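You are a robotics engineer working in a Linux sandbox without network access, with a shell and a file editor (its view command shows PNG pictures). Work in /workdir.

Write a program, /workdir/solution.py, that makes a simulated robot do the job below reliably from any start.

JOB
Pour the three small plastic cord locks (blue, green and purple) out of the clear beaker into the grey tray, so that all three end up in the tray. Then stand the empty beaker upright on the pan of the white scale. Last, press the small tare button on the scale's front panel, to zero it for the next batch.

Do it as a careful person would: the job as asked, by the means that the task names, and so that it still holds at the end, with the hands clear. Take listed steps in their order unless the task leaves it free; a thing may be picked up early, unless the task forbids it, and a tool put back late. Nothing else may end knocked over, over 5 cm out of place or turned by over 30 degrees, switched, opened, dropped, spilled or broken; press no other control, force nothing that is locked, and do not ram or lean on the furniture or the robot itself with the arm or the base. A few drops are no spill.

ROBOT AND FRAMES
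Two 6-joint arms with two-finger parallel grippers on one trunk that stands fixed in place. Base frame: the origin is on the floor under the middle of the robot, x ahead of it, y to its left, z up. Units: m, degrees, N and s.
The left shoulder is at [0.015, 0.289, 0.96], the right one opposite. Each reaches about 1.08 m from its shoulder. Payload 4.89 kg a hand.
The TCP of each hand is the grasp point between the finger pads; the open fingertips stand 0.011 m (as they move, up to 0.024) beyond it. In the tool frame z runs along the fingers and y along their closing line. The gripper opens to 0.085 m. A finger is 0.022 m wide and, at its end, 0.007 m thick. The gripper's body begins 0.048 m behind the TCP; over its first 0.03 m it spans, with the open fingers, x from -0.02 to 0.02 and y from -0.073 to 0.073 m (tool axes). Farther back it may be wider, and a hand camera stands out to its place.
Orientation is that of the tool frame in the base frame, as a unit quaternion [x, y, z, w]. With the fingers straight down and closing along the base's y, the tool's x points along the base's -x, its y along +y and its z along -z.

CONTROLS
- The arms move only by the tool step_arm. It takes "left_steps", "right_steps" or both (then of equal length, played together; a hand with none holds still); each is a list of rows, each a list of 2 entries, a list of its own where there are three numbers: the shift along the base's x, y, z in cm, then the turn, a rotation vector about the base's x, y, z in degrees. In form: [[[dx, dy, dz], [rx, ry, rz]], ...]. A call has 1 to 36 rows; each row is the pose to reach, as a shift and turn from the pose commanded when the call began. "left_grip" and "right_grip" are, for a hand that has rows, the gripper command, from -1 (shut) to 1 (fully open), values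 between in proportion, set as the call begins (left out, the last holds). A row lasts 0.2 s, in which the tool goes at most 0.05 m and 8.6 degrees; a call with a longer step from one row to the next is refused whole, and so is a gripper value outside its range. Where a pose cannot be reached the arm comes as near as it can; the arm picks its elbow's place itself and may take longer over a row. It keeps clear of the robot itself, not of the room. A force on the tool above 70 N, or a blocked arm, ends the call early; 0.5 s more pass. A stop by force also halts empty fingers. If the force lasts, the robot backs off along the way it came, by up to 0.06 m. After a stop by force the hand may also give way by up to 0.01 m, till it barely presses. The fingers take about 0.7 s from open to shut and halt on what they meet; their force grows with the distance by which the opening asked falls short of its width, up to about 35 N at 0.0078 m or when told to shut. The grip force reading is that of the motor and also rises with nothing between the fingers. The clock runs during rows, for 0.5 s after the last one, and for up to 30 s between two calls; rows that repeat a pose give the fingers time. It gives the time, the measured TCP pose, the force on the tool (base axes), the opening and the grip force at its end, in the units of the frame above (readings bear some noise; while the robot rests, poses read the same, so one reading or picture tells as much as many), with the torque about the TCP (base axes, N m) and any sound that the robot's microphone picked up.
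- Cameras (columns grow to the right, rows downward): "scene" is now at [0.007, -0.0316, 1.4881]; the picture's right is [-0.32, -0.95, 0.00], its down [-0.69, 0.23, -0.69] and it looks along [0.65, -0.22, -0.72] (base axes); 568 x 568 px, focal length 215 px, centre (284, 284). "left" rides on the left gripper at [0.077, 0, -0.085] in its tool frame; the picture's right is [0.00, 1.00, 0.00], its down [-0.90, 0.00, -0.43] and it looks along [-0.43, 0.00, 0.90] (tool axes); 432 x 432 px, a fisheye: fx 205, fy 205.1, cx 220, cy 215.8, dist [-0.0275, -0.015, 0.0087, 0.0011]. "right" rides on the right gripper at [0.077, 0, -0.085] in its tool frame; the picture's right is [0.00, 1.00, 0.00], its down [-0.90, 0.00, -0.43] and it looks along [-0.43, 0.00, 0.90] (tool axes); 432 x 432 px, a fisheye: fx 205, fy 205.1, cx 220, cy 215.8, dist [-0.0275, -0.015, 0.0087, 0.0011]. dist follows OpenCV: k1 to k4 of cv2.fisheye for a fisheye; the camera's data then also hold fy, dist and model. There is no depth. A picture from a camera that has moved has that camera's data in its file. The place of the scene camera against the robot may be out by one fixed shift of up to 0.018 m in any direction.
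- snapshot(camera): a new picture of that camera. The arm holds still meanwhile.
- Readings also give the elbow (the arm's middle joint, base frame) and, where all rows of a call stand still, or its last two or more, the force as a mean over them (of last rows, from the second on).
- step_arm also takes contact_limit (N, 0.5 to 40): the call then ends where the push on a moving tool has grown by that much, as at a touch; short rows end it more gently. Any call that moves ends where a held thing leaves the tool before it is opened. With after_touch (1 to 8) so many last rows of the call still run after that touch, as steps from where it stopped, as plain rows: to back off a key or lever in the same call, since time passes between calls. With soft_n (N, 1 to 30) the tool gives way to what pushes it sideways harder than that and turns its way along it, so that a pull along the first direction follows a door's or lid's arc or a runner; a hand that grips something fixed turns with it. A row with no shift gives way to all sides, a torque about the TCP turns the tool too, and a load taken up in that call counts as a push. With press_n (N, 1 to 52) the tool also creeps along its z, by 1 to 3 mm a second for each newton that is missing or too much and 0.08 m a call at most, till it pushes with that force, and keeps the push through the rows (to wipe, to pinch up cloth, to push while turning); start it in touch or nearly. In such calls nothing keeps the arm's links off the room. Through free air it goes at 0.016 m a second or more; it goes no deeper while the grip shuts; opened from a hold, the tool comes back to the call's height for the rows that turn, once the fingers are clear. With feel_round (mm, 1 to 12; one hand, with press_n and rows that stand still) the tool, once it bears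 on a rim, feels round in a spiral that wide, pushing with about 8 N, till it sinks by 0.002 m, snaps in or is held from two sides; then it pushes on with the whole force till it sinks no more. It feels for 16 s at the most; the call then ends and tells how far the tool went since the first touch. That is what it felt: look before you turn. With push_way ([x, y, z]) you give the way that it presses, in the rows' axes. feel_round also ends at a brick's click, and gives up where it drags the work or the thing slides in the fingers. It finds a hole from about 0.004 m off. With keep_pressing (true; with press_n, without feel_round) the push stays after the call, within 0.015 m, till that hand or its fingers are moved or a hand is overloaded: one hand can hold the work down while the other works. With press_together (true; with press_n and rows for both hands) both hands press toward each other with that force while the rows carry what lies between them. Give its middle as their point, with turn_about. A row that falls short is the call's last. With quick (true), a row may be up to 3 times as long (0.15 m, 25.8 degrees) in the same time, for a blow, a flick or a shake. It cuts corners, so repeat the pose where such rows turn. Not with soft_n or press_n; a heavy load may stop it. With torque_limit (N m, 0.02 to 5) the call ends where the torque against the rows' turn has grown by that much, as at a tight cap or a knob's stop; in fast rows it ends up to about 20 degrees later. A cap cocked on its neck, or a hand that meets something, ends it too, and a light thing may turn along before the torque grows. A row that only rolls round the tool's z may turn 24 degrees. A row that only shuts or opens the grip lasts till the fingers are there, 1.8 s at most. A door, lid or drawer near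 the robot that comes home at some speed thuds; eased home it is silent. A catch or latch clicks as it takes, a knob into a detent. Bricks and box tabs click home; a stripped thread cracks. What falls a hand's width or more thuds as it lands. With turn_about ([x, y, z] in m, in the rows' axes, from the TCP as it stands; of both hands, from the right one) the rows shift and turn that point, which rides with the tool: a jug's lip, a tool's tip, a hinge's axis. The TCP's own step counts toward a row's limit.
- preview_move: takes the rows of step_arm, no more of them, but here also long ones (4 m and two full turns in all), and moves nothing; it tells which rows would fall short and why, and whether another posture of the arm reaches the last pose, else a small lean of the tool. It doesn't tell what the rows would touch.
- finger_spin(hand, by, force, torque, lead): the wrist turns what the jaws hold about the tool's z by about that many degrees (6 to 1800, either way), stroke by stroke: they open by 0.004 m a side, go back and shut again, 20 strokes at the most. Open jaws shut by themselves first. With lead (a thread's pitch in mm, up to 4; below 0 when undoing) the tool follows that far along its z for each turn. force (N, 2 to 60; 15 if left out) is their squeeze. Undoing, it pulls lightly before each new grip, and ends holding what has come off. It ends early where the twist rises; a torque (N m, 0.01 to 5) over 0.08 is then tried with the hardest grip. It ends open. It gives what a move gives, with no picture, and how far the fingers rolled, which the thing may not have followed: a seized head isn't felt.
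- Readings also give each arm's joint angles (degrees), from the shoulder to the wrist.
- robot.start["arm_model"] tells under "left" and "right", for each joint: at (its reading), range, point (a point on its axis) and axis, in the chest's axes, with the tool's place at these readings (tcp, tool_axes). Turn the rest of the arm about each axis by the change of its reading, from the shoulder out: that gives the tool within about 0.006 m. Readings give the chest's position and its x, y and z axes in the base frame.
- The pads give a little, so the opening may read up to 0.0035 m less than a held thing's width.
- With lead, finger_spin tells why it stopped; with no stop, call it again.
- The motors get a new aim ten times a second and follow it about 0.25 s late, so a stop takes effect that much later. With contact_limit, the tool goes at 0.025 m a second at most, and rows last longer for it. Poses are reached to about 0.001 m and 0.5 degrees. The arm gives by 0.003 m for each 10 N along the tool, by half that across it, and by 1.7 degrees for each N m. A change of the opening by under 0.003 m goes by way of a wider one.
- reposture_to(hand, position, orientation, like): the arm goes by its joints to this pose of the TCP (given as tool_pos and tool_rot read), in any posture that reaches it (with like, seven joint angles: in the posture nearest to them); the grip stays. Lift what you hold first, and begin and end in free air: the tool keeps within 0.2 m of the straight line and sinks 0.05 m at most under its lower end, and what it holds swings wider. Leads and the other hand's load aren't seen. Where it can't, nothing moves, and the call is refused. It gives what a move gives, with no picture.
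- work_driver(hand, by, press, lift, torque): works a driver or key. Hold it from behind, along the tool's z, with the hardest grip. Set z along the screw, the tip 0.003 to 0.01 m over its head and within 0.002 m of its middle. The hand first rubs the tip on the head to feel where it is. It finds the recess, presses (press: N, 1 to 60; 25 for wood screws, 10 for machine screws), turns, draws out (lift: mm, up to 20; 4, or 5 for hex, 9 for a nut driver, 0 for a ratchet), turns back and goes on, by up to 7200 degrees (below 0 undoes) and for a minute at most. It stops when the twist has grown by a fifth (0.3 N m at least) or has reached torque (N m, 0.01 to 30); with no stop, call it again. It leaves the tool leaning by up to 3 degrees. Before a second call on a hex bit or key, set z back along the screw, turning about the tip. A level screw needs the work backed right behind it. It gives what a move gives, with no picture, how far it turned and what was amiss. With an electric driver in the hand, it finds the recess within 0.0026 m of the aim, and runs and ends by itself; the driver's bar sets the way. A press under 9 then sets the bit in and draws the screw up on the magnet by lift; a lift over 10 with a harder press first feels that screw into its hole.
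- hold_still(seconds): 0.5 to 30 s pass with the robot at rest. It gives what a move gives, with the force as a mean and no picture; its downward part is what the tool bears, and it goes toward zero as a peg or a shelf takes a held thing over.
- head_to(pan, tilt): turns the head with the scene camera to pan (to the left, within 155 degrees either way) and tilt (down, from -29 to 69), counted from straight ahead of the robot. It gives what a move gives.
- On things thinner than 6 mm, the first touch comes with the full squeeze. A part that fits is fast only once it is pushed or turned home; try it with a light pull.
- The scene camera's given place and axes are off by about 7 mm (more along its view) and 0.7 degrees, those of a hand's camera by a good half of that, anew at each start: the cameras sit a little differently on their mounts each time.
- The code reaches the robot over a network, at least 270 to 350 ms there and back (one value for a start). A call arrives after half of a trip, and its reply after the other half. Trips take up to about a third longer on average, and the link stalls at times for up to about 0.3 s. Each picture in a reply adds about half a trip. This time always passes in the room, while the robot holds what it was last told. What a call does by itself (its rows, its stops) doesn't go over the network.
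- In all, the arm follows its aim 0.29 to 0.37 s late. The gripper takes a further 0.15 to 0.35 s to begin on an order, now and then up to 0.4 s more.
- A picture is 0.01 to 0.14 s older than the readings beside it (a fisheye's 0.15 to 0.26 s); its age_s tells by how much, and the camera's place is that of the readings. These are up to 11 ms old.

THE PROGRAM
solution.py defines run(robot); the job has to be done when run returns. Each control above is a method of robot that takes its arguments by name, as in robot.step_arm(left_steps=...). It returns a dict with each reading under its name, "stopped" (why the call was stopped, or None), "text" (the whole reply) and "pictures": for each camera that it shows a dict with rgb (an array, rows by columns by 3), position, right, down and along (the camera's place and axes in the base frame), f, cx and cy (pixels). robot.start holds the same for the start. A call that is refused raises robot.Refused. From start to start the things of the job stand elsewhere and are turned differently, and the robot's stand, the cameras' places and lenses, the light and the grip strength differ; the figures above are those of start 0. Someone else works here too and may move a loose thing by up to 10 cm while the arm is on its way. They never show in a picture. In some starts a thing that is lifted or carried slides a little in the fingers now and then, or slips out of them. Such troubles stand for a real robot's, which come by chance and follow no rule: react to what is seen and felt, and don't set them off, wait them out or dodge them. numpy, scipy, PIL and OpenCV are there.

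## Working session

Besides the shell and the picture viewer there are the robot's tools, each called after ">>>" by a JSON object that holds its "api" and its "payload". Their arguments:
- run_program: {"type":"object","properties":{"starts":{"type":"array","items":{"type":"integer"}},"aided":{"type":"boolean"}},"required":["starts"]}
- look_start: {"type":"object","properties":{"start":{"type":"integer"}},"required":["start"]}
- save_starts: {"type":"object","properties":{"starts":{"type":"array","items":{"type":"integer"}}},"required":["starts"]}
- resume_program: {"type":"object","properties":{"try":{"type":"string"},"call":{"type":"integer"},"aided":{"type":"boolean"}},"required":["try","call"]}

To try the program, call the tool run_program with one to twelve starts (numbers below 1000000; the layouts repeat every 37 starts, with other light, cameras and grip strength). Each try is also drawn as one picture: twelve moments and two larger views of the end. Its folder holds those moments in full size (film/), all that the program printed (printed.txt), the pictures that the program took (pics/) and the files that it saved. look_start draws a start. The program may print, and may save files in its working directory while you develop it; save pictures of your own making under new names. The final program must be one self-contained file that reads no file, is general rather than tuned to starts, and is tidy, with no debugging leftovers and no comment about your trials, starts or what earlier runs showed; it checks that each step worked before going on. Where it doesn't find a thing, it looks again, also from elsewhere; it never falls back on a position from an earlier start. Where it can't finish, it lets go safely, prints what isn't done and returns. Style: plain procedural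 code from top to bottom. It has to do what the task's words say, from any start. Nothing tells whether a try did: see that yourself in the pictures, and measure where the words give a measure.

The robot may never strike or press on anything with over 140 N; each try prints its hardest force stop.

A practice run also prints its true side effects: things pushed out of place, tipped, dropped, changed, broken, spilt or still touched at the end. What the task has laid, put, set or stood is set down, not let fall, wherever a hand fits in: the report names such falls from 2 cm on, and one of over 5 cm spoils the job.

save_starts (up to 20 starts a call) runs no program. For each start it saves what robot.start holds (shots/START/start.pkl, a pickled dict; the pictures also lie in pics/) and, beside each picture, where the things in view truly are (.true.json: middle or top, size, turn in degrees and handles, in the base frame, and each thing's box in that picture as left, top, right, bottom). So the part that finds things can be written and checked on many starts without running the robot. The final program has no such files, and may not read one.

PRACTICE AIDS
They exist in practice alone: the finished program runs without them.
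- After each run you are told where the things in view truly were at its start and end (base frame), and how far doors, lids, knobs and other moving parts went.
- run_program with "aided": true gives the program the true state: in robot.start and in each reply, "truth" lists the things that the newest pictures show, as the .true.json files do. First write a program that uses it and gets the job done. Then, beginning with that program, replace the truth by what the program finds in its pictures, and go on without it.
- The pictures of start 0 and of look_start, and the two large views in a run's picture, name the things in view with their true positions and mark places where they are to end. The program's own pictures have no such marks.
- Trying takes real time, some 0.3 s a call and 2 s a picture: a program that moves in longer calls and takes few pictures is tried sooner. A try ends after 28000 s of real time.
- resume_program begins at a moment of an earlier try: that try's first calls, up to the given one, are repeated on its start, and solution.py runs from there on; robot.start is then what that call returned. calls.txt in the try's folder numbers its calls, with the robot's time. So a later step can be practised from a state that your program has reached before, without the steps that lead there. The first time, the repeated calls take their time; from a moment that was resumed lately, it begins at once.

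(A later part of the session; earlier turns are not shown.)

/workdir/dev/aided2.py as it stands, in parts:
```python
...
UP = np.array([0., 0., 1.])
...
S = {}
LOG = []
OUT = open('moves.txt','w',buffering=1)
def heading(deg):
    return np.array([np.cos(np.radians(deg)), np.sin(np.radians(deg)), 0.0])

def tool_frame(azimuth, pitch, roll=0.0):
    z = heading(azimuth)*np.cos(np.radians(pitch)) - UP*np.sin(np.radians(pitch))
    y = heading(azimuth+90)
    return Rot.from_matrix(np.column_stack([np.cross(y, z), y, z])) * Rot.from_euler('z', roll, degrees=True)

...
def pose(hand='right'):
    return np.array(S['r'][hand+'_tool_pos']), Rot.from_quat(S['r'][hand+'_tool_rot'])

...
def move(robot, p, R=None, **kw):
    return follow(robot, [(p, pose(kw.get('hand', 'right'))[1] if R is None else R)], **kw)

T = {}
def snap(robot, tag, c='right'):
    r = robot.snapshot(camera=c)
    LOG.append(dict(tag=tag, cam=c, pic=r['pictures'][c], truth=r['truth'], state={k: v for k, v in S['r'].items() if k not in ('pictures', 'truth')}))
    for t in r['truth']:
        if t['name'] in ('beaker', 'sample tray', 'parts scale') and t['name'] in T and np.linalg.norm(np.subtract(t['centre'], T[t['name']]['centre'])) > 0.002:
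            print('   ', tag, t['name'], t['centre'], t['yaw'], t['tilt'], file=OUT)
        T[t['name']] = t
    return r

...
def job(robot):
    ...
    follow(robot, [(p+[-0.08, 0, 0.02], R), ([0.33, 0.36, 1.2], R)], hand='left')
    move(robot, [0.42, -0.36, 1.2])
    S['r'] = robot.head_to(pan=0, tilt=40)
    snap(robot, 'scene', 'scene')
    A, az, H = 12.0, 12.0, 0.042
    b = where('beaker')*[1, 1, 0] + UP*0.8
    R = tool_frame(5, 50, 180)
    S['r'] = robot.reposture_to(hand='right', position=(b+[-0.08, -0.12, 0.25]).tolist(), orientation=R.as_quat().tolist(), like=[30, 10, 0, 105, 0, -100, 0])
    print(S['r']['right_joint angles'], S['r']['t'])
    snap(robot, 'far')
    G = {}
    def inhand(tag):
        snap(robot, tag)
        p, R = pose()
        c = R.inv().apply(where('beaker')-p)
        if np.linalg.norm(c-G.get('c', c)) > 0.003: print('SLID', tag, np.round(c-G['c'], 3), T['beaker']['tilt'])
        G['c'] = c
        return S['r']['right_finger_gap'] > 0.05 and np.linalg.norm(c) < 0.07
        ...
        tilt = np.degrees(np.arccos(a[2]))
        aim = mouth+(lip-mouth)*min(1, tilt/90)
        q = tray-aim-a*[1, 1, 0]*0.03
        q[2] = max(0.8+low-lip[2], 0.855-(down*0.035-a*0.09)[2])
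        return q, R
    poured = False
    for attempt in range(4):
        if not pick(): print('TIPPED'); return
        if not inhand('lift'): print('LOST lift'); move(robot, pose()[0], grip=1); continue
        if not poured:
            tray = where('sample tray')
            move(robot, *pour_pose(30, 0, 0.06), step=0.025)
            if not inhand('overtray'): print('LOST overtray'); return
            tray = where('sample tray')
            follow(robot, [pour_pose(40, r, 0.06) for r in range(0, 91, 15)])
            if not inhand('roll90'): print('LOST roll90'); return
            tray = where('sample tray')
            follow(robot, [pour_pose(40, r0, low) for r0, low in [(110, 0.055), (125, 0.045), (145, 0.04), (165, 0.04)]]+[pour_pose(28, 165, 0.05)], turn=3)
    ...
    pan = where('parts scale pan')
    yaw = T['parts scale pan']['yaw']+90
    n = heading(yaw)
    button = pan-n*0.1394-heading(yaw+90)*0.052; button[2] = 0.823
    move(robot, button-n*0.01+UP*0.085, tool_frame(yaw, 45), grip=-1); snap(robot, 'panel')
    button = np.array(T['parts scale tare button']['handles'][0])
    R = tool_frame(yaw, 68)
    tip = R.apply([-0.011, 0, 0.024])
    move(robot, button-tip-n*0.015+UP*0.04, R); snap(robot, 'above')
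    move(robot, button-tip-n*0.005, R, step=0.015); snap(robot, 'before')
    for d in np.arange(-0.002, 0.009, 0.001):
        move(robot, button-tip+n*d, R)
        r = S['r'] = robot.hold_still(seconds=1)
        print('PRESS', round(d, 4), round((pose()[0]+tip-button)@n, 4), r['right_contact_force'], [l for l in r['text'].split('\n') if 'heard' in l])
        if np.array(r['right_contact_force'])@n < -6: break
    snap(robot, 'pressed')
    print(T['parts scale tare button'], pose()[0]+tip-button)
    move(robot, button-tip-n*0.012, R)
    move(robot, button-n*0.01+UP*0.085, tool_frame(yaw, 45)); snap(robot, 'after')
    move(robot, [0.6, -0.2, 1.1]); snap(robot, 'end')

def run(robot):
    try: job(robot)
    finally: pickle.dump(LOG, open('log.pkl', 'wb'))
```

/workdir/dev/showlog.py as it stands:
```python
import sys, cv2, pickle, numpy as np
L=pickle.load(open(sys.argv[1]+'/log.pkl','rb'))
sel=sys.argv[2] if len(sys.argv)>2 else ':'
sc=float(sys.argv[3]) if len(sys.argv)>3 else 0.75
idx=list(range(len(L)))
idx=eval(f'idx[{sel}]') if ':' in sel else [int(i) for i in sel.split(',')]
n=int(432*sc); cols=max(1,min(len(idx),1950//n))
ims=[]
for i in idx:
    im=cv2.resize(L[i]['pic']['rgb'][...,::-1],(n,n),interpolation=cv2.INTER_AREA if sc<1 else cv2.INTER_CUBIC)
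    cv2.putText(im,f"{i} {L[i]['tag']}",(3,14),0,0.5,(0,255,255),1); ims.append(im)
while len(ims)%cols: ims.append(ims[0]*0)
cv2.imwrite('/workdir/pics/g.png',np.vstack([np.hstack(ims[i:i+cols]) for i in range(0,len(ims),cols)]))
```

```bash
cd /workdir; cut -c1-200 runs/006_start3/moves.txt | head -32; python3 dev/showlog.py runs/006_start3 0:23 0.75
```

```text
  t2.8 [0.5065, -0.239, 1.2298] [5.9, -2.6, 0.0, 79.8, 77.2, 90.0, 5.9] gap 0.0852 F [0.2, 0.2, 0.2] 0.1 []
  t4.4 [0.4211, -0.3596, 1.1979] [-12.1, -19.8, 0.0, 98.1, 78.3, 89.8, -12.1] gap 0.0852 F [1.1, 0.2, 0.1] 0.0 []
  t13.8 [0.5922, 0.081, 0.9281] [40.1, 37.1, 0.0, 76.0, -15.3, -112.7, 17.0] gap 0.0852 F [1.2, 0.8, -1.1] 0.1 []
  t15.9 [0.6109, 0.0824, 0.864] [40.9, 40.8, 0.0, 92.6, 29.7, -118.4, 6.5] gap 0.0852 F [-0.6, 0.4, 0.6] 0.0 []
  t17.8 [0.6806, 0.1005, 0.8433] [37.7, 48.4, 0.0, 81.4, 26.4, -114.8, 5.6] gap 0.0852 F [0.5, 0.8, -0.4] 0.0 []
  t20.5 [0.6805, 0.1004, 0.8436] [37.7, 48.3, 0.0, 81.5, 26.5, -114.7, 5.6] gap 0.0682 F [0.5, 0.4, -0.3] 22.2 []
  t23.6 [0.6792, 0.1009, 0.9438] [37.7, 40.5, 0.0, 78.8, 15.8, -114.7, 5.6] gap 0.0669 F [0.9, 0.0, -1.4] 21.9 []
    lift beaker [0.68, 0.102, 0.903] -96.0 1
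  t27.2 [0.6904, -0.1679, 0.9499] [10.1, 22.7, 0.0, 97.2, 0.3, -89.0, -0.3] gap 0.0663 F [0.3, -0.4, -0.4] 21.5 []
    overtray beaker [0.677, -0.17, 0.907] -97.0 15
  t32.5 [0.7059, -0.1249, 0.9017] [14.6, 33.0, 0.0, 84.7, -12.4, -92.6, 92.0] gap 0.0663 F [0.0, 0.0, 0.1] 21.3 []
    roll90 beaker [0.708, -0.08, 0.892] -177.0 75
  t40.0 [0.6982, -0.1658, 0.8772] [10.1, 29.0, 0.0, 101.2, 12.4, -88.9, 164.4] gap 0.0663 F [-0.6, 0.0, -0.9] 20.8 ['heard: thud']
    steep beaker [0.728, -0.148, 0.908] 120.0 127
  t47.1 [0.6804, -0.1415, 0.947] [13.4, 26.5, 0.0, 87.9, -15.6, -91.7, 31.5] gap 0.0663 F [0.1, -0.7, -0.8] 21.9 []
  t49.2 [0.6797, -0.1656, 0.9504] [10.6, 24.9, 0.0, 89.5, -15.9, -89.5, -0.7] gap 0.0663 F [-0.4, 0.1, -0.4] 21.1 []
    back beaker [0.662, -0.17, 0.908] -96.0 17
  t51.5 [0.8036, -0.1415, 0.97] [10.6, 32.6, 0.0, 88.1, 18.8, -89.4, -0.1] gap 0.0663 F [-0.1, -0.3, -0.5] 21.1 []
    nearpan beaker [0.809, -0.141, 0.924] -96.0 11
  t54.0 [0.9803, -0.1078, 0.9623] [10.7, 58.2, 0.0, 42.8, -0.8, -89.4, -0.2] gap 0.0663 F [-0.4, 0.0, -1.1] 20.8 []
    overpan beaker [0.985, -0.107, 0.916] -96.0 11
  t55.8 [0.9801, -0.1082, 0.9607] [10.6, 58.1, 0.0, 43.1, -0.6, -89.4, -0.2] gap 0.0663 F [0.6, -0.2, 1.3] 20.9 ["stopped in row 3 (right hand): the force on the tool changed by as much as was asked; 
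  t57.9 [0.98, -0.1082, 0.9607] [10.6, 58.1, 0.0, 43.1, -0.6, -89.4, -0.2] gap 0.0854 F [0.3, 0.4, 0.1] 0.0 []
  t59.8 [0.891, -0.1249, 0.9739] [10.7, 43.3, 0.0, 68.8, 10.4, -89.5, -0.2] gap 0.0854 F [0.7, 0.6, -0.2] 0.1 []
    off beaker [0.992, -0.107, 0.909] -101.0 0
  t62.8 [0.62, -0.1517, 1.1028] [12.2, 10.1, 0.0, 88.1, -26.7, -87.7, -1.5] gap 0.0854 F [0.2, 0.5, 0.5] 0.2 []
  t71.0 [0.8673, -0.1739, 0.9073] [7.7, 44.1, 0.0, 87.0, 176.1, 89.7, -0.2] gap 0.0 F [-1.2, -0.3, 0.0] 18.0 []
  t73.2 [0.844, -0.1775, 0.8815] [7.8, 43.0, 0.0, 78.0, 143.2, 89.9, -0.3] gap 0.0 F [-1.0, 0.2, 0.1] 17.7 []
  t75.1 [0.8549, -0.1771, 0.8412] [7.7, 47.3, 0.0, 76.9, 146.3, 89.9, -0.4] gap 0.0 F [0.2, -0.4, -1.4] 17.3 []
  t76.6 [0.8571, -0.1753, 0.8412] [7.8, 47.6, 0.0, 76.3, 146.0, 90.0, -0.2] gap 0.0 F [0.1, 0.5, 0.4] 18.1 []
  t79.4 [0.8578, -0.1761, 0.8411] [7.7, 47.7, 0.0, 76.2, 146.0, 89.9, -0.3] gap 0.0 F [-0.9, 0.6, -0.1] 17.7 []
  t82.3 [0.8593, -0.1752, 0.8405] [7.8, 47.9, 0.0, 75.5, 145.0, 89.9, -0.2] gap 0.0 F [-0.3, -0.4, 0.4] 17.4 []
```

View /workdir/pics/g.png

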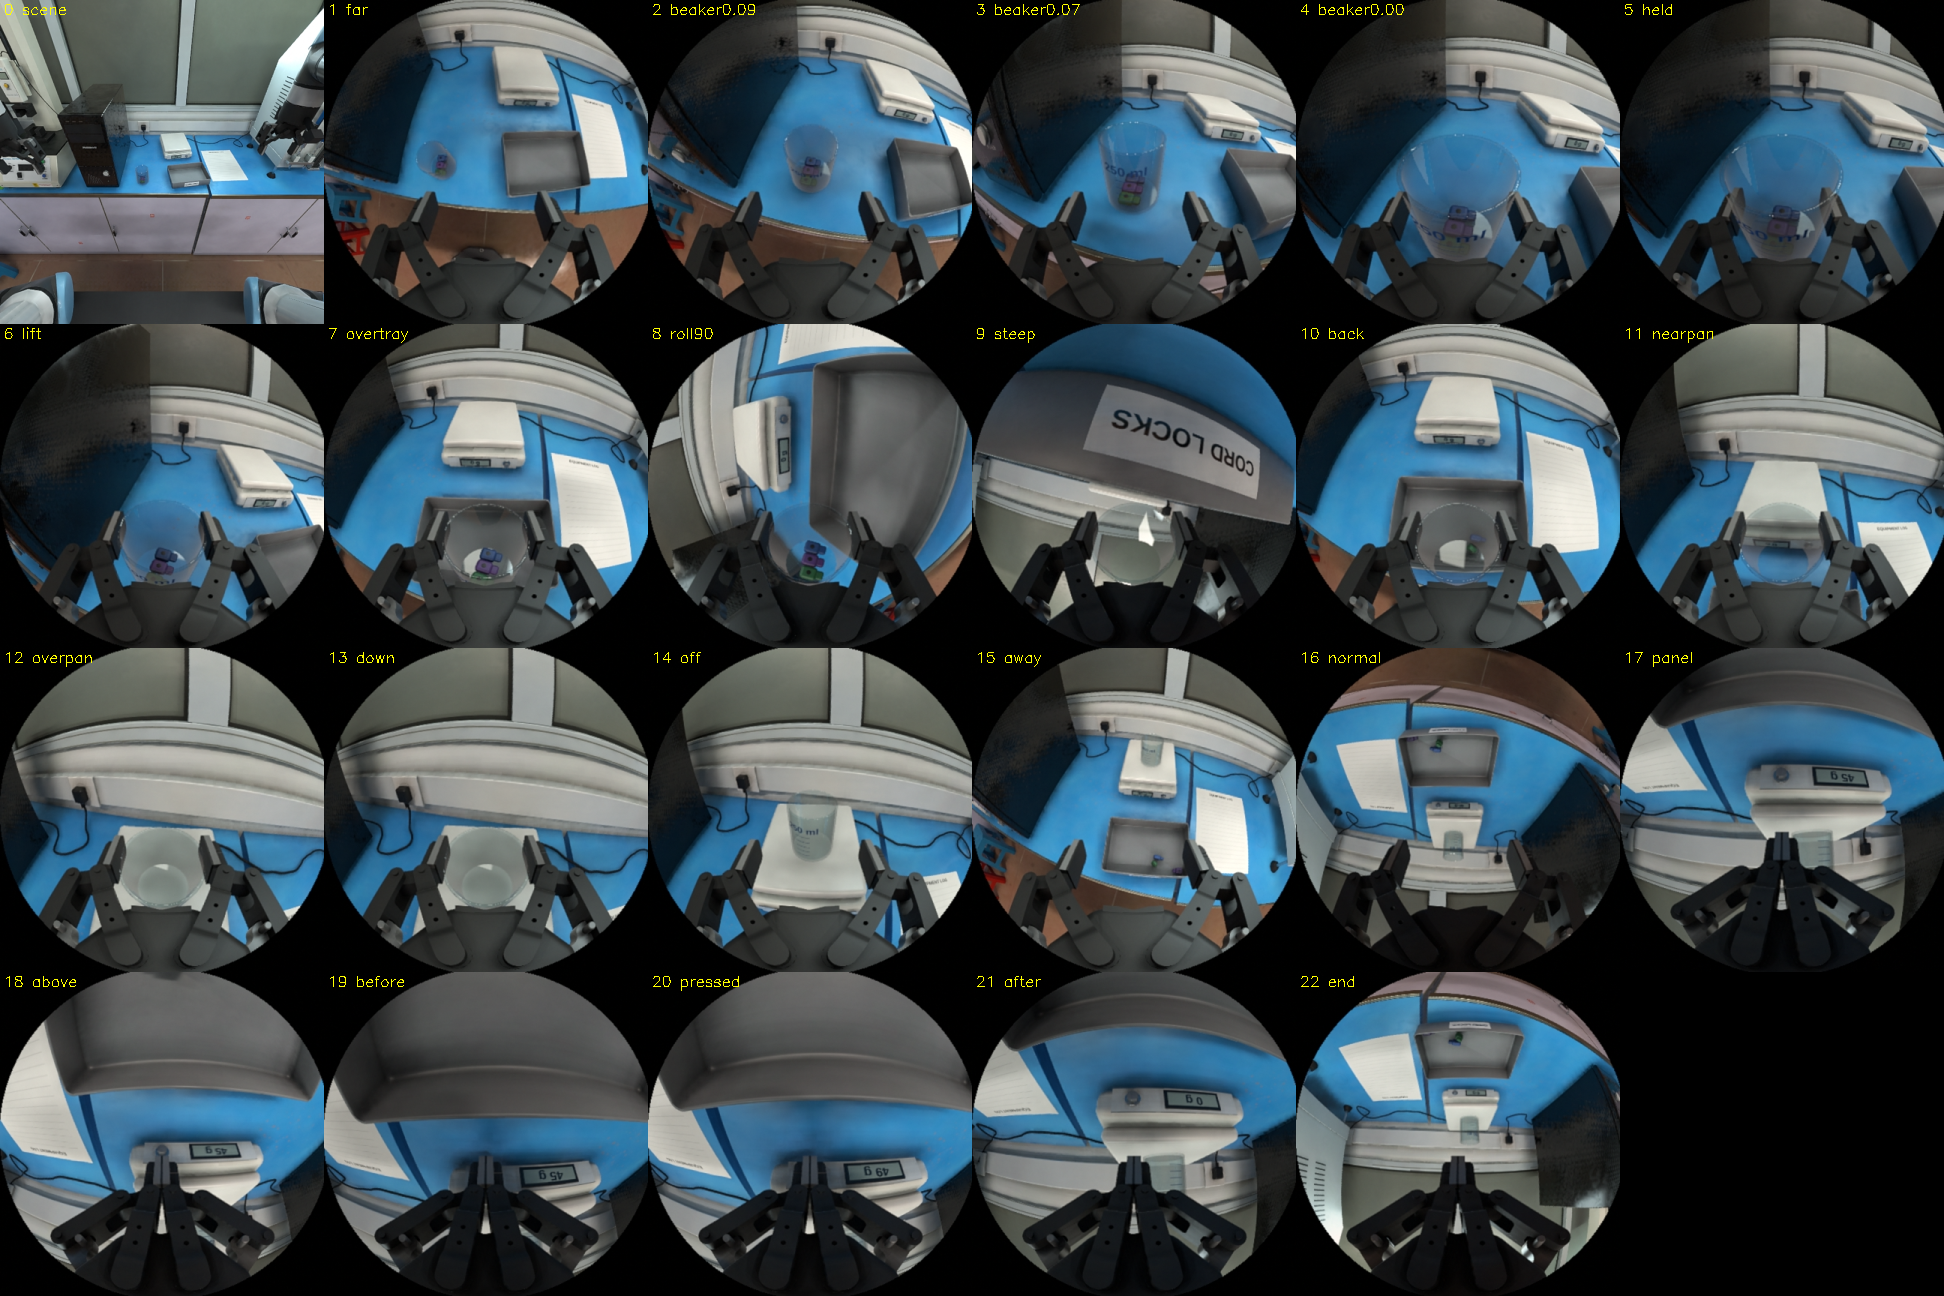

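```bash
cd /workdir; python3 - <<'E'
s=open('dev/aided2.py').read()
s=s.replace("""        if not inhand('lift'): print('LOST lift'); move(robot, pose()[0], grip=1); continue
""","""        if not inhand('lift'): print('LOST lift'); move(robot, pose()[0], grip=1); snap(robot, 'lost'); continue
        if G['c'][0] < -0.01:
            move(robot, pose()[0]*[1, 1, 0]+UP*0.83, step=0.004, contact_limit=3); inhand('setback')
            move(robot, pose()[0], grip=1)
            move(robot, pose()[0]-heading(az)*0.07+UP*0.01, step=0.02); snap(robot, 'again')
            continue
""")
a=s.index("    move(robot, button-tip-n*0.015+UP*0.04, R); snap"); b=s.index("    move(robot, button-tip-n*0.012, R)\n")
s=s[:a]+"""    move(robot, button-tip-n*0.012+UP*0.04, R); snap(robot, 'above')
    move(robot, button-tip-n*0.012, R, step=0.015)
    move(robot, button-tip+n*0.012, R, step=0.002, contact_limit=5)
    print('PRESS', round((pose()[0]+tip-button)@n, 4), S['r']['right_contact_force'], S['r'].get('heard'), 'click' in S['r']['text'])
"""+s[b:]
s=s.replace("""    print(S['r']['right_joint angles'], S['r']['t'])\n""","")
s=s.replace("""            print('   ', tag, t['name'], t['centre'], t['yaw'], t['tilt'], file=OUT)""","""            print('   ', tag, t['name'], t['centre'], t['yaw'], t['tilt'], file=OUT)
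            if t['name'] != 'beaker' or tag.startswith(('far', 'beaker', 'scene')): print('MOVED', tag, t['name'], T[t['name']]['centre'], T[t['name']]['yaw'], t['centre'], t['yaw'])""")
s=s.replace("""    finally: pickle.dump""","""    finally:
        if len(LOG) and LOG[-1]['tag'] != 'end':
            move(robot, pose()[0]+UP*0.1, grip=1); move(robot, [0.6, -0.05, 1.08], tool_frame(10, 50, 180)); snap(robot, 'abort')
        pickle.dump""")
open('dev/aided3.py','w').write(s)
E
cp dev/aided3.py solution.py
```

```text
(no output)
```

>>> {"api": "run_program", "payload": {"starts": [3,2,4,5,7,8,9,10,11,12,13,15], "aided": true}}

```text
start 3: the program crashed; ended at 15 s after 9 calls; force stops 0; side effects: none; picture: runs/007_start3/film.png
truly, at the start (base frame, m): beaker middle [0.68, 0.099, 0.845], turned -90.0 degrees; sample tray middle [0.707, -0.161, 0.822], turned -81.0 degrees; cord lock middle [0.662, 0.1, 0.809], turned -92.0 degrees; cord lock middle [0.68, 0.1, 0.809], turned -90.0 degrees; parts scale pan top [1.009, -0.102, 0.864], turned -82.0 degrees; computer power button middle [0.608, 0.268, 0.923], slid to -0.0 (shut 0.0, open 0.003)
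truly, at the end (base frame, m): beaker middle [0.68, 0.099, 0.845], turned -90.0 degrees; sample tray middle [0.707, -0.161, 0.822], turned -81.0 degrees; cord lock middle [0.662, 0.1, 0.809], turned -92.0 degrees; cord lock middle [0.68, 0.1, 0.809], turned -90.0 degrees; cord lock middle [0.698, 0.1, 0.809], turned -88.0 degrees; parts scale pan top [1.009, -0.102, 0.864], turned -82.0 degrees; computer power button middle [0.608, 0.268, 0.923], slid to -0.0 (shut 0.0, open 0.003)
truly, parts that move: computer power button slides from 0 (shut) to 3 (open) mm: -0 at the start, -0 to -0 on the way, -0 at the end
Traceback (most recent call last):
  File "solution.py", line 169, in run
    try: job(robot)
         ~~~^^^^^^^
  File "solution.py", line 76, in job
    S['r'] = robot.reposture_to(hand='right', position=(b+[-0.08, -0.12, 0.25]).tolist(), orientation=R.as_quat().tolist(), like=[30, 10, 0, 105, 0, -100, 0])
             ~~~~~~~~~~~~~~~~~~^^^^^^^^^^^^^^^^^^^^^^^^^^^^^^^^^^^^^^^^^^^^^^^^^^^^^^^^^^^^^^^^^^^^^^^^^^^^^^^^^^^^^^^^^^^^^^^^^^^^^^^^^^^^^^^^^^^^^^^^^^^^^^^
Refused: it found no way there; nothing moved

start 2: the program ran to its end; ended at 92 s after 49 calls; force stops 0; side effects: none; picture: runs/007_start2/film.png
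truly, at the start (base frame, m): beaker middle [0.63, 0.199, 0.845], turned -90.0 degrees; sample tray middle [0.629, -0.028, 0.823], turned 172.0 degrees; cord lock middle [0.612, 0.2, 0.809], turned -92.0 degrees; cord lock middle [0.63, 0.2, 0.809], turned -90.0 degrees; cord lock middle [0.648, 0.2, 0.809], turned -88.0 degrees; parts scale pan top [0.959, -0.002, 0.864], turned -82.0 degrees; computer power button middle [0.558, 0.368, 0.923], slid to -0.0 (shut 0.0, open 0.003); computer middle [0.788, 0.41, 1.012], turned -90.0 degrees
truly, at the end (base frame, m): beaker middle [0.936, -0.008, 0.909], turned -85.0 degrees; sample tray middle [0.629, -0.028, 0.823], turned 172.0 degrees; cord lock middle [0.607, -0.065, 0.81], turned 130.0 degrees; cord lock middle [0.65, -0.046, 0.81], turned 104.0 degrees; cord lock middle [0.646, -0.077, 0.81], turned 76.0 degrees; parts scale pan top [0.959, -0.002, 0.864], turned -82.0 degrees; computer power button middle [0.558, 0.368, 0.923], slid to -0.0 (shut 0.0, open 0.003); log sheet middle [0.78, -0.3, 0.8]
truly, parts that move: computer power button slides from 0 (shut) to 3 (open) mm: -0 at the start, -0 to -0 on the way, -0 at the end; parts scale tare button slides from 0 (shut) to 3 (open) mm: -0 at the start, -0 to 2.2 on the way, -0 at the end; computer bench fourth door turns from 0 (shut) to 100 (open) degrees: 0 at the start, 0 to 0 on the way, 0 at the end
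     [[-0.022, -0.037, -0.013], [0.021, -0.018, -0.013], [0.017, -0.049, -0.013]]
PRESS 0.0032 [-2.6, 0.6, -0.2] click True

start 4: the program ran to its end; ended at 93 s after 49 calls; force stops 0; side effects: none; picture: runs/007_start4/film.png
truly, at the start (base frame, m): beaker middle [0.68, 0.199, 0.845], turned -90.0 degrees; sample tray middle [0.686, -0.059, 0.823], turned -106.0 degrees; cord lock middle [0.662, 0.2, 0.809], turned -92.0 degrees; parts scale pan top [1.009, -0.002, 0.864], turned -82.0 degrees; computer power button middle [0.608, 0.368, 0.923], slid to -0.0 (shut 0.0, open 0.003); computer middle [0.838, 0.41, 1.012], turned -90.0 degrees
truly, at the end (base frame, m): beaker middle [0.985, -0.008, 0.909], turned -89.0 degrees; sample tray middle [0.686, -0.059, 0.823], turned -106.0 degrees; cord lock middle [0.635, -0.128, 0.813], turned 136.0 degrees; cord lock middle [0.668, -0.113, 0.81], turned 88.0 degrees; cord lock middle [0.681, -0.042, 0.813], turned 105.0 degrees; parts scale pan top [1.009, -0.002, 0.864], turned -82.0 degrees; log sheet middle [0.83, -0.3, 0.8]; computer power button middle [0.608, 0.368, 0.923], slid to -0.0 (shut 0.0, open 0.003)
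truly, parts that move: computer power button slides from 0 (shut) to 3 (open) mm: -0 at the start, -0 to -0 on the way, -0 at the end; parts scale tare button slides from 0 (shut) to 3 (open) mm: -0 at the start, -0 to 2.4 on the way, -0 at the end; computer bench fourth door turns from 0 (shut) to 100 (open) degrees: 0 at the start, 0 to 0 on the way, 0 at the end
     [[-0.018, -0.054, -0.013], [-0.005, 0.017, -0.01]]
PRESS 0.0027 [-2.2, -0.6, -0.1] click True

start 5: the program ran to its end; ended at 88 s after 49 calls; force stops 0; side effects: none; picture: runs/007_start5/film.png
truly, at the start (base frame, m): beaker middle [0.68, 0.149, 0.845], turned -90.0 degrees; sample tray middle [0.681, -0.128, 0.823], turned -11.0 degrees; cord lock middle [0.662, 0.15, 0.809], turned -92.0 degrees; cord lock middle [0.68, 0.15, 0.809], turned -90.0 degrees; cord lock middle [0.698, 0.15, 0.809], turned -88.0 degrees; parts scale pan top [1.009, -0.052, 0.864], turned -82.0 degrees; computer power button middle [0.608, 0.318, 0.923], slid to -0.0 (shut 0.0, open 0.003); computer middle [0.838, 0.36, 1.012], turned -90.0 degrees
truly, at the end (base frame, m): beaker middle [0.984, -0.059, 0.909], turned -90.0 degrees; sample tray middle [0.681, -0.128, 0.823], turned -11.0 degrees; cord lock middle [0.61, -0.169, 0.81], turned 49.0 degrees; cord lock middle [0.67, -0.183, 0.81], turned 133.0 degrees; cord lock middle [0.642, -0.158, 0.81], turned 126.0 degrees; parts scale pan top [1.009, -0.052, 0.864], turned -82.0 degrees; computer power button middle [0.608, 0.318, 0.923], slid to -0.0 (shut 0.0, open 0.003); log sheet middle [0.83, -0.35, 0.8]
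truly, parts that move: computer power button slides from 0 (shut) to 3 (open) mm: -0 at the start, -0 to -0 on the way, -0 at the end; parts scale tare button slides from 0 (shut) to 3 (open) mm: -0 at the start, -0 to 2.6 on the way, -0 at the end; computer bench fourth door turns from 0 (shut) to 100 (open) degrees: 0 at the start, 0 to 0 on the way, 0 at the end
     [[-0.071, -0.041, -0.013], [-0.011, -0.055, -0.013], [-0.039, -0.03, -0.013]]
PRESS 0.0027 [-1.7, -0.4, -0.3] click True

start 7: the program ran to its end; ended at 91 s after 49 calls; force stops 0; side effects: none; picture: runs/007_start7/film.png
truly, at the start (base frame, m): beaker middle [0.68, 0.149, 0.845], turned -90.0 degrees; sample tray middle [0.674, -0.083, 0.823], turned 21.0 degrees; cord lock middle [0.662, 0.15, 0.809], turned -92.0 degrees; cord lock middle [0.68, 0.15, 0.809], turned -90.0 degrees; cord lock middle [0.698, 0.15, 0.809], turned -88.0 degrees; parts scale pan top [1.009, -0.052, 0.864], turned -82.0 degrees; computer power button middle [0.608, 0.318, 0.923], slid to -0.0 (shut 0.0, open 0.003); computer middle [0.838, 0.36, 1.012], turned -90.0 degrees
truly, at the end (base frame, m): beaker middle [0.985, -0.059, 0.909], turned -88.0 degrees; sample tray middle [0.674, -0.083, 0.823], turned 21.0 degrees; cord lock middle [0.617, -0.162, 0.81], turned -109.0 degrees; cord lock middle [0.637, -0.134, 0.81], turned 155.0 degrees; cord lock middle [0.682, -0.096, 0.81], turned 20.0 degrees; parts scale pan top [1.009, -0.052, 0.864], turned -82.0 degrees; computer power button middle [0.608, 0.318, 0.923], slid to -0.0 (shut 0.0, open 0.003); log sheet middle [0.83, -0.35, 0.8]
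truly, parts that move: computer power button slides from 0 (shut) to 3 (open) mm: -0 at the start, -0 to -0 on the way, -0 at the end; parts scale tare button slides from 0 (shut) to 3 (open) mm: -0 at the start, -0 to 2.6 on the way, -0 at the end; computer bench fourth door turns from 0 (shut) to 100 (open) degrees: 0 at the start, 0 to 0 on the way, 0 at the end
     [[-0.057, -0.079, -0.013], [-0.037, -0.051, -0.013], [0.008, -0.013, -0.013]]
PRESS 0.003 [-2.2, -0.1, -0.7] click True

start 8: the program ran to its end; ended at 89 s after 49 calls; force stops 0; side effects: none; picture: runs/007_start8/film.png
truly, at the start (base frame, m): beaker middle [0.58, 0.149, 0.845], turned -90.0 degrees; sample tray middle [0.629, -0.109, 0.822], turned -2.0 degrees; cord lock middle [0.562, 0.15, 0.809], turned -92.0 degrees; cord lock middle [0.58, 0.15, 0.809], turned -90.0 degrees; cord lock middle [0.598, 0.15, 0.809], turned -88.0 degrees; parts scale pan top [0.909, -0.052, 0.864], turned -82.0 degrees; computer power button middle [0.508, 0.318, 0.923], slid to -0.0 (shut 0.0, open 0.003); computer middle [0.738, 0.36, 1.012], turned -90.0 degrees
truly, at the end (base frame, m): beaker middle [0.888, -0.06, 0.909], turned -91.0 degrees; sample tray middle [0.624, -0.109, 0.822], turned -2.0 degrees; cord lock middle [0.593, -0.168, 0.809], turned -16.0 degrees; cord lock middle [0.632, -0.15, 0.812], turned -81.0 degrees; cord lock middle [0.597, -0.139, 0.809], turned 26.0 degrees; parts scale pan top [0.909, -0.052, 0.864], turned -82.0 degrees; computer power button middle [0.508, 0.318, 0.923], slid to -0.0 (shut 0.0, open 0.003); log sheet middle [0.73, -0.35, 0.8]; parts scale middle [0.904, -0.053, 0.832], turned -82.0 degrees; pull tester up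 button middle [0.564, 0.648, 0.954], slid to -0.0 (shut 0.0, open 0.003); computer middle [0.738, 0.36, 1.012], turned -90.0 degrees
truly, parts that move: computer power button slides from 0 (shut) to 3 (open) mm: -0 at the start, -0 to -0 on the way, -0 at the end; pull tester up button slides from 0 (shut) to 3 (open) mm: -0 at the start, -0 to -0 on the way, -0 at the end; parts scale tare button slides from 0 (shut) to 3 (open) mm: -0 at the start, -0 to 2.7 on the way, -0 at the end; computer bench fourth door turns from 0 (shut) to 100 (open) degrees: 0 at the start, 0 to 0 on the way, 0 at the end
SLID roll90 [-0.003 -0.    -0.001] 79
     [[-0.031, -0.059, -0.013], [0.007, -0.041, -0.01], [-0.028, -0.03, -0.013]]
PRESS 0.0029 [-2.5, 0.1, 0.1] click True
MOVED after sample tray [0.629, -0.109, 0.822] -2.0 [0.624, -0.109, 0.822] -2.0

start 9: the program ran to its end; ended at 92 s after 49 calls; force stops 0; side effects: none; picture: runs/007_start9/film.png
truly, at the start (base frame, m): beaker middle [0.63, 0.099, 0.845], turned -90.0 degrees; sample tray middle [0.635, -0.123, 0.823], turned -14.0 degrees; cord lock middle [0.612, 0.1, 0.809], turned -92.0 degrees; cord lock middle [0.63, 0.1, 0.809], turned -90.0 degrees; cord lock middle [0.648, 0.1, 0.809], turned -88.0 degrees; parts scale pan top [0.959, -0.102, 0.864], turned -82.0 degrees; computer power button middle [0.558, 0.268, 0.923], slid to -0.0 (shut 0.0, open 0.003); computer middle [0.788, 0.31, 1.012], turned -90.0 degrees
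truly, at the end (base frame, m): beaker middle [0.935, -0.107, 0.909], turned -91.0 degrees; sample tray middle [0.635, -0.123, 0.823], turned -14.0 degrees; cord lock middle [0.645, -0.165, 0.813], turned -104.0 degrees; cord lock middle [0.58, -0.158, 0.81], turned -116.0 degrees; cord lock middle [0.626, -0.139, 0.81], turned -131.0 degrees; parts scale pan top [0.959, -0.102, 0.864], turned -82.0 degrees; computer power button middle [0.558, 0.268, 0.923], slid to -0.0 (shut 0.0, open 0.003); log sheet middle [0.78, -0.4, 0.8]; pull tester up button middle [0.614, 0.597, 0.954], slid to -0.0 (shut 0.0, open 0.003)
truly, parts that move: computer power button slides from 0 (shut) to 3 (open) mm: -0 at the start, -0 to -0 on the way, -0 at the end; pull tester up button slides from 0 (shut) to 3 (open) mm: -0 at the start, -0 to -0 on the way, -0 at the end; parts scale tare button slides from 0 (shut) to 3 (open) mm: -0 at the start, -0 to 2.7 on the way, -0 at the end; computer bench fourth door turns from 0 (shut) to 100 (open) degrees: 0 at the start, 0 to 0 on the way, 0 at the end
     [[0.01, -0.042, -0.01], [-0.055, -0.035, -0.013], [-0.009, -0.016, -0.013]]
PRESS 0.003 [-1.8, -0.4, 0.2] click True

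start 10: the program ran to its end; ended at 88 s after 49 calls; force stops 0; side effects: none; picture: runs/007_start10/film.png
truly, at the start (base frame, m): beaker middle [0.63, 0.149, 0.845], turned -90.0 degrees; sample tray middle [0.668, -0.1, 0.822], turned -97.0 degrees; cord lock middle [0.612, 0.15, 0.809], turned -92.0 degrees; cord lock middle [0.63, 0.15, 0.809], turned -90.0 degrees; cord lock middle [0.648, 0.15, 0.809], turned -88.0 degrees; parts scale pan top [0.959, -0.052, 0.864], turned -82.0 degrees; computer power button middle [0.558, 0.318, 0.923], slid to -0.0 (shut 0.0, open 0.003); computer middle [0.788, 0.36, 1.012], turned -90.0 degrees; log sheet middle [0.78, -0.35, 0.8]
truly, at the end (base frame, m): beaker middle [0.934, -0.059, 0.909], turned -92.0 degrees; sample tray middle [0.668, -0.1, 0.822], turned -97.0 degrees; cord lock middle [0.604, -0.167, 0.812], turned 44.0 degrees; cord lock middle [0.623, -0.153, 0.812], turned -32.0 degrees; cord lock middle [0.646, -0.093, 0.812], turned -53.0 degrees; parts scale pan top [0.959, -0.052, 0.864], turned -82.0 degrees; computer power button middle [0.558, 0.318, 0.923], slid to -0.0 (shut 0.0, open 0.003); log sheet middle [0.78, -0.35, 0.8]
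truly, parts that move: computer power button slides from 0 (shut) to 3 (open) mm: -0 at the start, -0 to -0 on the way, -0 at the end; parts scale tare button slides from 0 (shut) to 3 (open) mm: -0 at the start, -0 to 2.8 on the way, -0 at the end; computer bench fourth door turns from 0 (shut) to 100 (open) degrees: 0 at the start, 0 to 0 on the way, 0 at the end
     [[-0.045, -0.053, -0.01], [-0.022, 0.007, -0.01]]
PRESS 0.0027 [-2.9, -0.4, -0.1] click True

start 11: the program ran to its end; ended at 88 s after 49 calls; force stops 0; side effects: none; picture: runs/007_start11/film.png
truly, at the start (base frame, m): beaker middle [0.58, 0.149, 0.845], turned -90.0 degrees; sample tray middle [0.604, -0.082, 0.823], turned -130.0 degrees; cord lock middle [0.562, 0.15, 0.809], turned -92.0 degrees; cord lock middle [0.58, 0.15, 0.809], turned -90.0 degrees; cord lock middle [0.598, 0.15, 0.809], turned -88.0 degrees; parts scale pan top [0.909, -0.052, 0.864], turned -82.0 degrees; computer power button middle [0.508, 0.318, 0.923], slid to -0.0 (shut 0.0, open 0.003); computer middle [0.738, 0.36, 1.012], turned -90.0 degrees; log sheet middle [0.73, -0.35, 0.8]
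truly, at the end (base frame, m): beaker middle [0.885, -0.058, 0.909], turned -88.0 degrees; sample tray middle [0.604, -0.082, 0.823], turned -130.0 degrees; cord lock middle [0.619, -0.139, 0.81], turned 62.0 degrees; cord lock middle [0.579, -0.14, 0.81], turned -117.0 degrees; cord lock middle [0.615, -0.1, 0.813], turned 140.0 degrees; parts scale pan top [0.909, -0.052, 0.864], turned -82.0 degrees; computer power button middle [0.508, 0.318, 0.923], slid to -0.0 (shut 0.0, open 0.003); log sheet middle [0.73, -0.35, 0.8]; parts scale middle [0.904, -0.053, 0.832], turned -82.0 degrees; pull tester up button middle [0.564, 0.647, 0.954], slid to -0.0 (shut 0.0, open 0.003); computer middle [0.738, 0.36, 1.012], turned -90.0 degrees
truly, parts that move: computer power button slides from 0 (shut) to 3 (open) mm: -0 at the start, -0 to -0 on the way, -0 at the end; pull tester up button slides from 0 (shut) to 3 (open) mm: -0 at the start, -0 to -0 on the way, -0 at the end; parts scale tare button slides from 0 (shut) to 3 (open) mm: -0 at the start, -0 to 2.6 on the way, -0 at the end; computer bench fourth door turns from 0 (shut) to 100 (open) degrees: 0 at the start, 0 to 0 on the way, 0 at the end
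     [[0.015, -0.057, -0.013], [-0.025, -0.058, -0.013], [0.011, -0.018, -0.01]]
PRESS 0.0029 [-1.3, -0.4, 0.1] click True

start 12: the program ran to its end; ended at 111 s after 64 calls; force stops 0; side effects: none; picture: runs/007_start12/film.png
truly, at the start (base frame, m): beaker middle [0.58, 0.149, 0.845], turned -90.0 degrees; sample tray middle [0.609, -0.091, 0.822], turned 108.0 degrees; cord lock middle [0.562, 0.15, 0.809], turned -92.0 degrees; cord lock middle [0.58, 0.15, 0.809], turned -90.0 degrees; cord lock middle [0.598, 0.15, 0.809], turned -88.0 degrees; parts scale pan top [0.909, -0.052, 0.864], turned -82.0 degrees; computer power button middle [0.508, 0.318, 0.923], slid to -0.0 (shut 0.0, open 0.003); computer middle [0.738, 0.36, 1.012], turned -90.0 degrees
truly, at the end (base frame, m): beaker middle [0.886, -0.059, 0.909], turned -93.0 degrees; sample tray middle [0.609, -0.091, 0.822], turned 108.0 degrees; cord lock middle [0.573, -0.128, 0.809], turned 89.0 degrees; cord lock middle [0.595, -0.16, 0.812], turned -101.0 degrees; cord lock middle [0.595, -0.121, 0.812], turned -110.0 degrees; parts scale pan top [0.909, -0.052, 0.864], turned -82.0 degrees; computer power button middle [0.508, 0.318, 0.923], slid to -0.0 (shut 0.0, open 0.003); log sheet middle [0.73, -0.35, 0.8]; parts scale middle [0.904, -0.053, 0.832], turned -82.0 degrees; pull tester up button middle [0.564, 0.647, 0.954], slid to -0.0 (shut 0.0, open 0.003); computer middle [0.738, 0.36, 1.012], turned -90.0 degrees
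truly, parts that move: computer power button slides from 0 (shut) to 3 (open) mm: -0 at the start, -0 to -0 on the way, -0 at the end; pull tester up button slides from 0 (shut) to 3 (open) mm: -0 at the start, -0 to -0 on the way, -0 at the end; parts scale tare button slides from 0 (shut) to 3 (open) mm: -0 at the start, -0 to 2.6 on the way, -0 at the end; computer bench fourth door turns from 0 (shut) to 100 (open) degrees: 0 at the start, 0 to 0 on the way, 0 at the end
SLID lift [-0.017 -0.     0.003] 0
SLID overtray [-0.003  0.    -0.002] 16
     [[-0.036, -0.037, -0.013], [-0.014, -0.069, -0.01], [-0.014, -0.03, -0.01]]
SLID nearpan [-0.003  0.    -0.003] 4
PRESS 0.0029 [-1.8, -0.6, 0.0] click True

start 13: the program ran to its end; ended at 88 s after 49 calls; force stops 0; side effects: none; picture: runs/007_start13/film.png
truly, at the start (base frame, m): beaker middle [0.68, 0.149, 0.845], turned -90.0 degrees; sample tray middle [0.698, -0.088, 0.823], turned -22.0 degrees; cord lock middle [0.662, 0.15, 0.809], turned -92.0 degrees; cord lock middle [0.68, 0.15, 0.809], turned -90.0 degrees; cord lock middle [0.698, 0.15, 0.809], turned -88.0 degrees; parts scale pan top [1.009, -0.052, 0.864], turned -82.0 degrees; computer power button middle [0.608, 0.318, 0.923], slid to -0.0 (shut 0.0, open 0.003); computer middle [0.838, 0.36, 1.012], turned -90.0 degrees
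truly, at the end (base frame, m): beaker middle [0.99, -0.059, 0.909], turned -95.0 degrees; sample tray middle [0.698, -0.088, 0.823], turned -22.0 degrees; cord lock middle [0.634, -0.122, 0.81], turned 35.0 degrees; cord lock middle [0.651, -0.107, 0.813], turned 119.0 degrees; cord lock middle [0.668, -0.093, 0.81], turned 69.0 degrees; parts scale pan top [1.009, -0.052, 0.864], turned -82.0 degrees; computer power button middle [0.608, 0.318, 0.923], slid to -0.0 (shut 0.0, open 0.003); log sheet middle [0.83, -0.35, 0.8]
truly, parts that move: computer power button slides from 0 (shut) to 3 (open) mm: -0 at the start, -0 to -0 on the way, -0 at the end; parts scale tare button slides from 0 (shut) to 3 (open) mm: -0 at the start, -0 to 2.6 on the way, -0 at the end; computer bench fourth door turns from 0 (shut) to 100 (open) degrees: 0 at the start, 0 to 0 on the way, 0 at the end
SLID roll90 [-0.003 -0.    -0.   ] 80
     [[-0.064, -0.034, -0.013], [-0.047, -0.019, -0.01], [-0.03, -0.005, -0.013]]
SLID back [-0.004 -0.     0.   ] 16
SLID nearpan [-0.003 -0.001 -0.002] 10
PRESS 0.0028 [-2.2, -0.1, -0.2] click True

start 15: the program ran to its end; ended at 89 s after 49 calls; force stops 0; side effects: none; picture: runs/007_start15/film.png
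truly, at the start (base frame, m): beaker middle [0.58, 0.149, 0.845], turned -90.0 degrees; sample tray middle [0.582, -0.071, 0.823], turned -34.0 degrees; cord lock middle [0.562, 0.15, 0.809], turned -92.0 degrees; cord lock middle [0.58, 0.15, 0.809], turned -90.0 degrees; cord lock middle [0.598, 0.15, 0.809], turned -88.0 degrees; parts scale pan top [0.909, -0.052, 0.864], turned -82.0 degrees; computer power button middle [0.508, 0.318, 0.923], slid to -0.0 (shut 0.0, open 0.003); computer middle [0.738, 0.36, 1.012], turned -90.0 degrees
truly, at the end (base frame, m): beaker middle [0.884, -0.058, 0.909], turned -92.0 degrees; sample tray middle [0.582, -0.071, 0.823], turned -34.0 degrees; cord lock middle [0.563, -0.118, 0.813], turned -172.0 degrees; cord lock middle [0.591, -0.137, 0.813], turned -91.0 degrees; cord lock middle [0.592, -0.113, 0.81], turned 2.0 degrees; parts scale pan top [0.909, -0.052, 0.864], turned -82.0 degrees; computer power button middle [0.508, 0.318, 0.923], slid to -0.0 (shut 0.0, open 0.003); log sheet middle [0.73, -0.35, 0.8]; parts scale middle [0.904, -0.053, 0.832], turned -82.0 degrees; pull tester up button middle [0.564, 0.647, 0.954], slid to -0.0 (shut 0.0, open 0.003); computer middle [0.738, 0.36, 1.012], turned -90.0 degrees
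truly, parts that move: computer power button slides from 0 (shut) to 3 (open) mm: -0 at the start, -0 to -0 on the way, -0 at the end; pull tester up button slides from 0 (shut) to 3 (open) mm: -0 at the start, -0 to -0 on the way, -0 at the end; parts scale tare button slides from 0 (shut) to 3 (open) mm: -0 at the start, -0 to 2.7 on the way, -0 at the end; computer bench fourth door turns from 0 (shut) to 100 (open) degrees: 0 at the start, 0 to 0 on the way, 0 at the end
     [[-0.019, -0.047, -0.01], [0.009, -0.066, -0.01], [0.01, -0.042, -0.013]]
SLID nearpan [-0.005 -0.001 -0.002] 4
SLID overpan [-0.006  0.001 -0.002] 7
PRESS 0.0028 [-3.0, -1.3, 0.7] click True
```

```bash
cd /workdir; cat > dev/data.py <<'E'
import pickle, glob, numpy as np
def logs(pat='runs/00[67]_*'):
    out=[]
    for d in sorted(glob.glob('/workdir/'+pat)):
        try: L=pickle.load(open(d+'/log.pkl','rb'))
        except Exception: continue
        T={}
        for i,l in enumerate(L):
            for t in l.get('truth') or []: T[t['name']]=t
            l['T']=dict(T); l['run']=d.split('/')[-1]; l['i']=i
            out.append(l)
    return out
E
python3 - <<'E'
import json,glob,numpy as np,sys,cv2
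sys.path.insert(0,'dev')
gaps=[]
for s in range(37):
    T={}
    for f in glob.glob(f'shots/{s}/pics/*.true.json'):
        for t in json.load(open(f))['things']: T.setdefault(t['name'],t)
    pan=np.array(T['parts scale pan']['top'][:2]); n=np.array([np.cos(np.radians(8)),np.sin(np.radians(8))]); l=np.array([-n[1],n[0]])
    b=pan-n*0.1394-l*0.052
    c=np.array(T['sample tray']['centre'][:2]); y=np.radians(T['sample tray']['yaw']); u=np.array([np.cos(y),np.sin(y)]); v=np.array([-u[1],u[0]])
    P=np.array([c+u*a*.11+v*bb*.075 for a in np.linspace(-1,1,60) for bb in np.linspace(-1,1,60)])-b
    m=abs(P@l)<0.02
    bk=np.array(T['beaker']['centre'][:2])
    gaps.append((round(-(P[m]@n).max(),3) if m.any() else 1, round(np.linalg.norm(P+b-bk,axis=1).min(),3),s))
print(sorted(gaps)[:10]); print(sorted(gaps,key=lambda g:g[1])[:6])
from data import logs
D=logs()
ims=[]
for tag in ('far','beaker0.09','lift','overtray'):
  row=[]
  for l in [l for l in D if l['tag']==tag][2:14:3]:
    f=cv2.GaussianBlur(l['pic']['rgb'].astype(np.float32),(0,0),0.8)
    c=(f[...,2]-f[...,0])/(f[...,2]+f[...,0]+20)
    row.append(cv2.applyColorMap(np.clip((c+0.2)*255,0,255).astype(np.uint8),cv2.COLORMAP_TURBO))
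  ims.append(np.hstack(row))
cv2.imwrite('pics/g.png',np.vstack(ims))
E
```

```text
[(np.float64(0.037), np.float64(0.181), 8), (np.float64(0.045), np.float64(0.131), 18), (np.float64(0.046), np.float64(0.131), 19), (np.float64(0.051), np.float64(0.161), 6), (np.float64(0.054), np.float64(0.175), 33), (np.float64(0.058), np.float64(0.126), 30), (np.float64(0.059), np.float64(0.14), 16), (np.float64(0.06), np.float64(0.157), 0), (np.float64(0.062), np.float64(0.141), 31), (np.float64(0.064), np.float64(0.101), 28)]
[(np.float64(0.14), np.float64(0.091), 35), (np.float64(0.112), np.float64(0.101), 25), (np.float64(0.064), np.float64(0.101), 28), (np.float64(0.143), np.float64(0.104), 20), (np.float64(0.107), np.float64(0.105), 11), (np.float64(0.111), np.float64(0.105), 26)]
```

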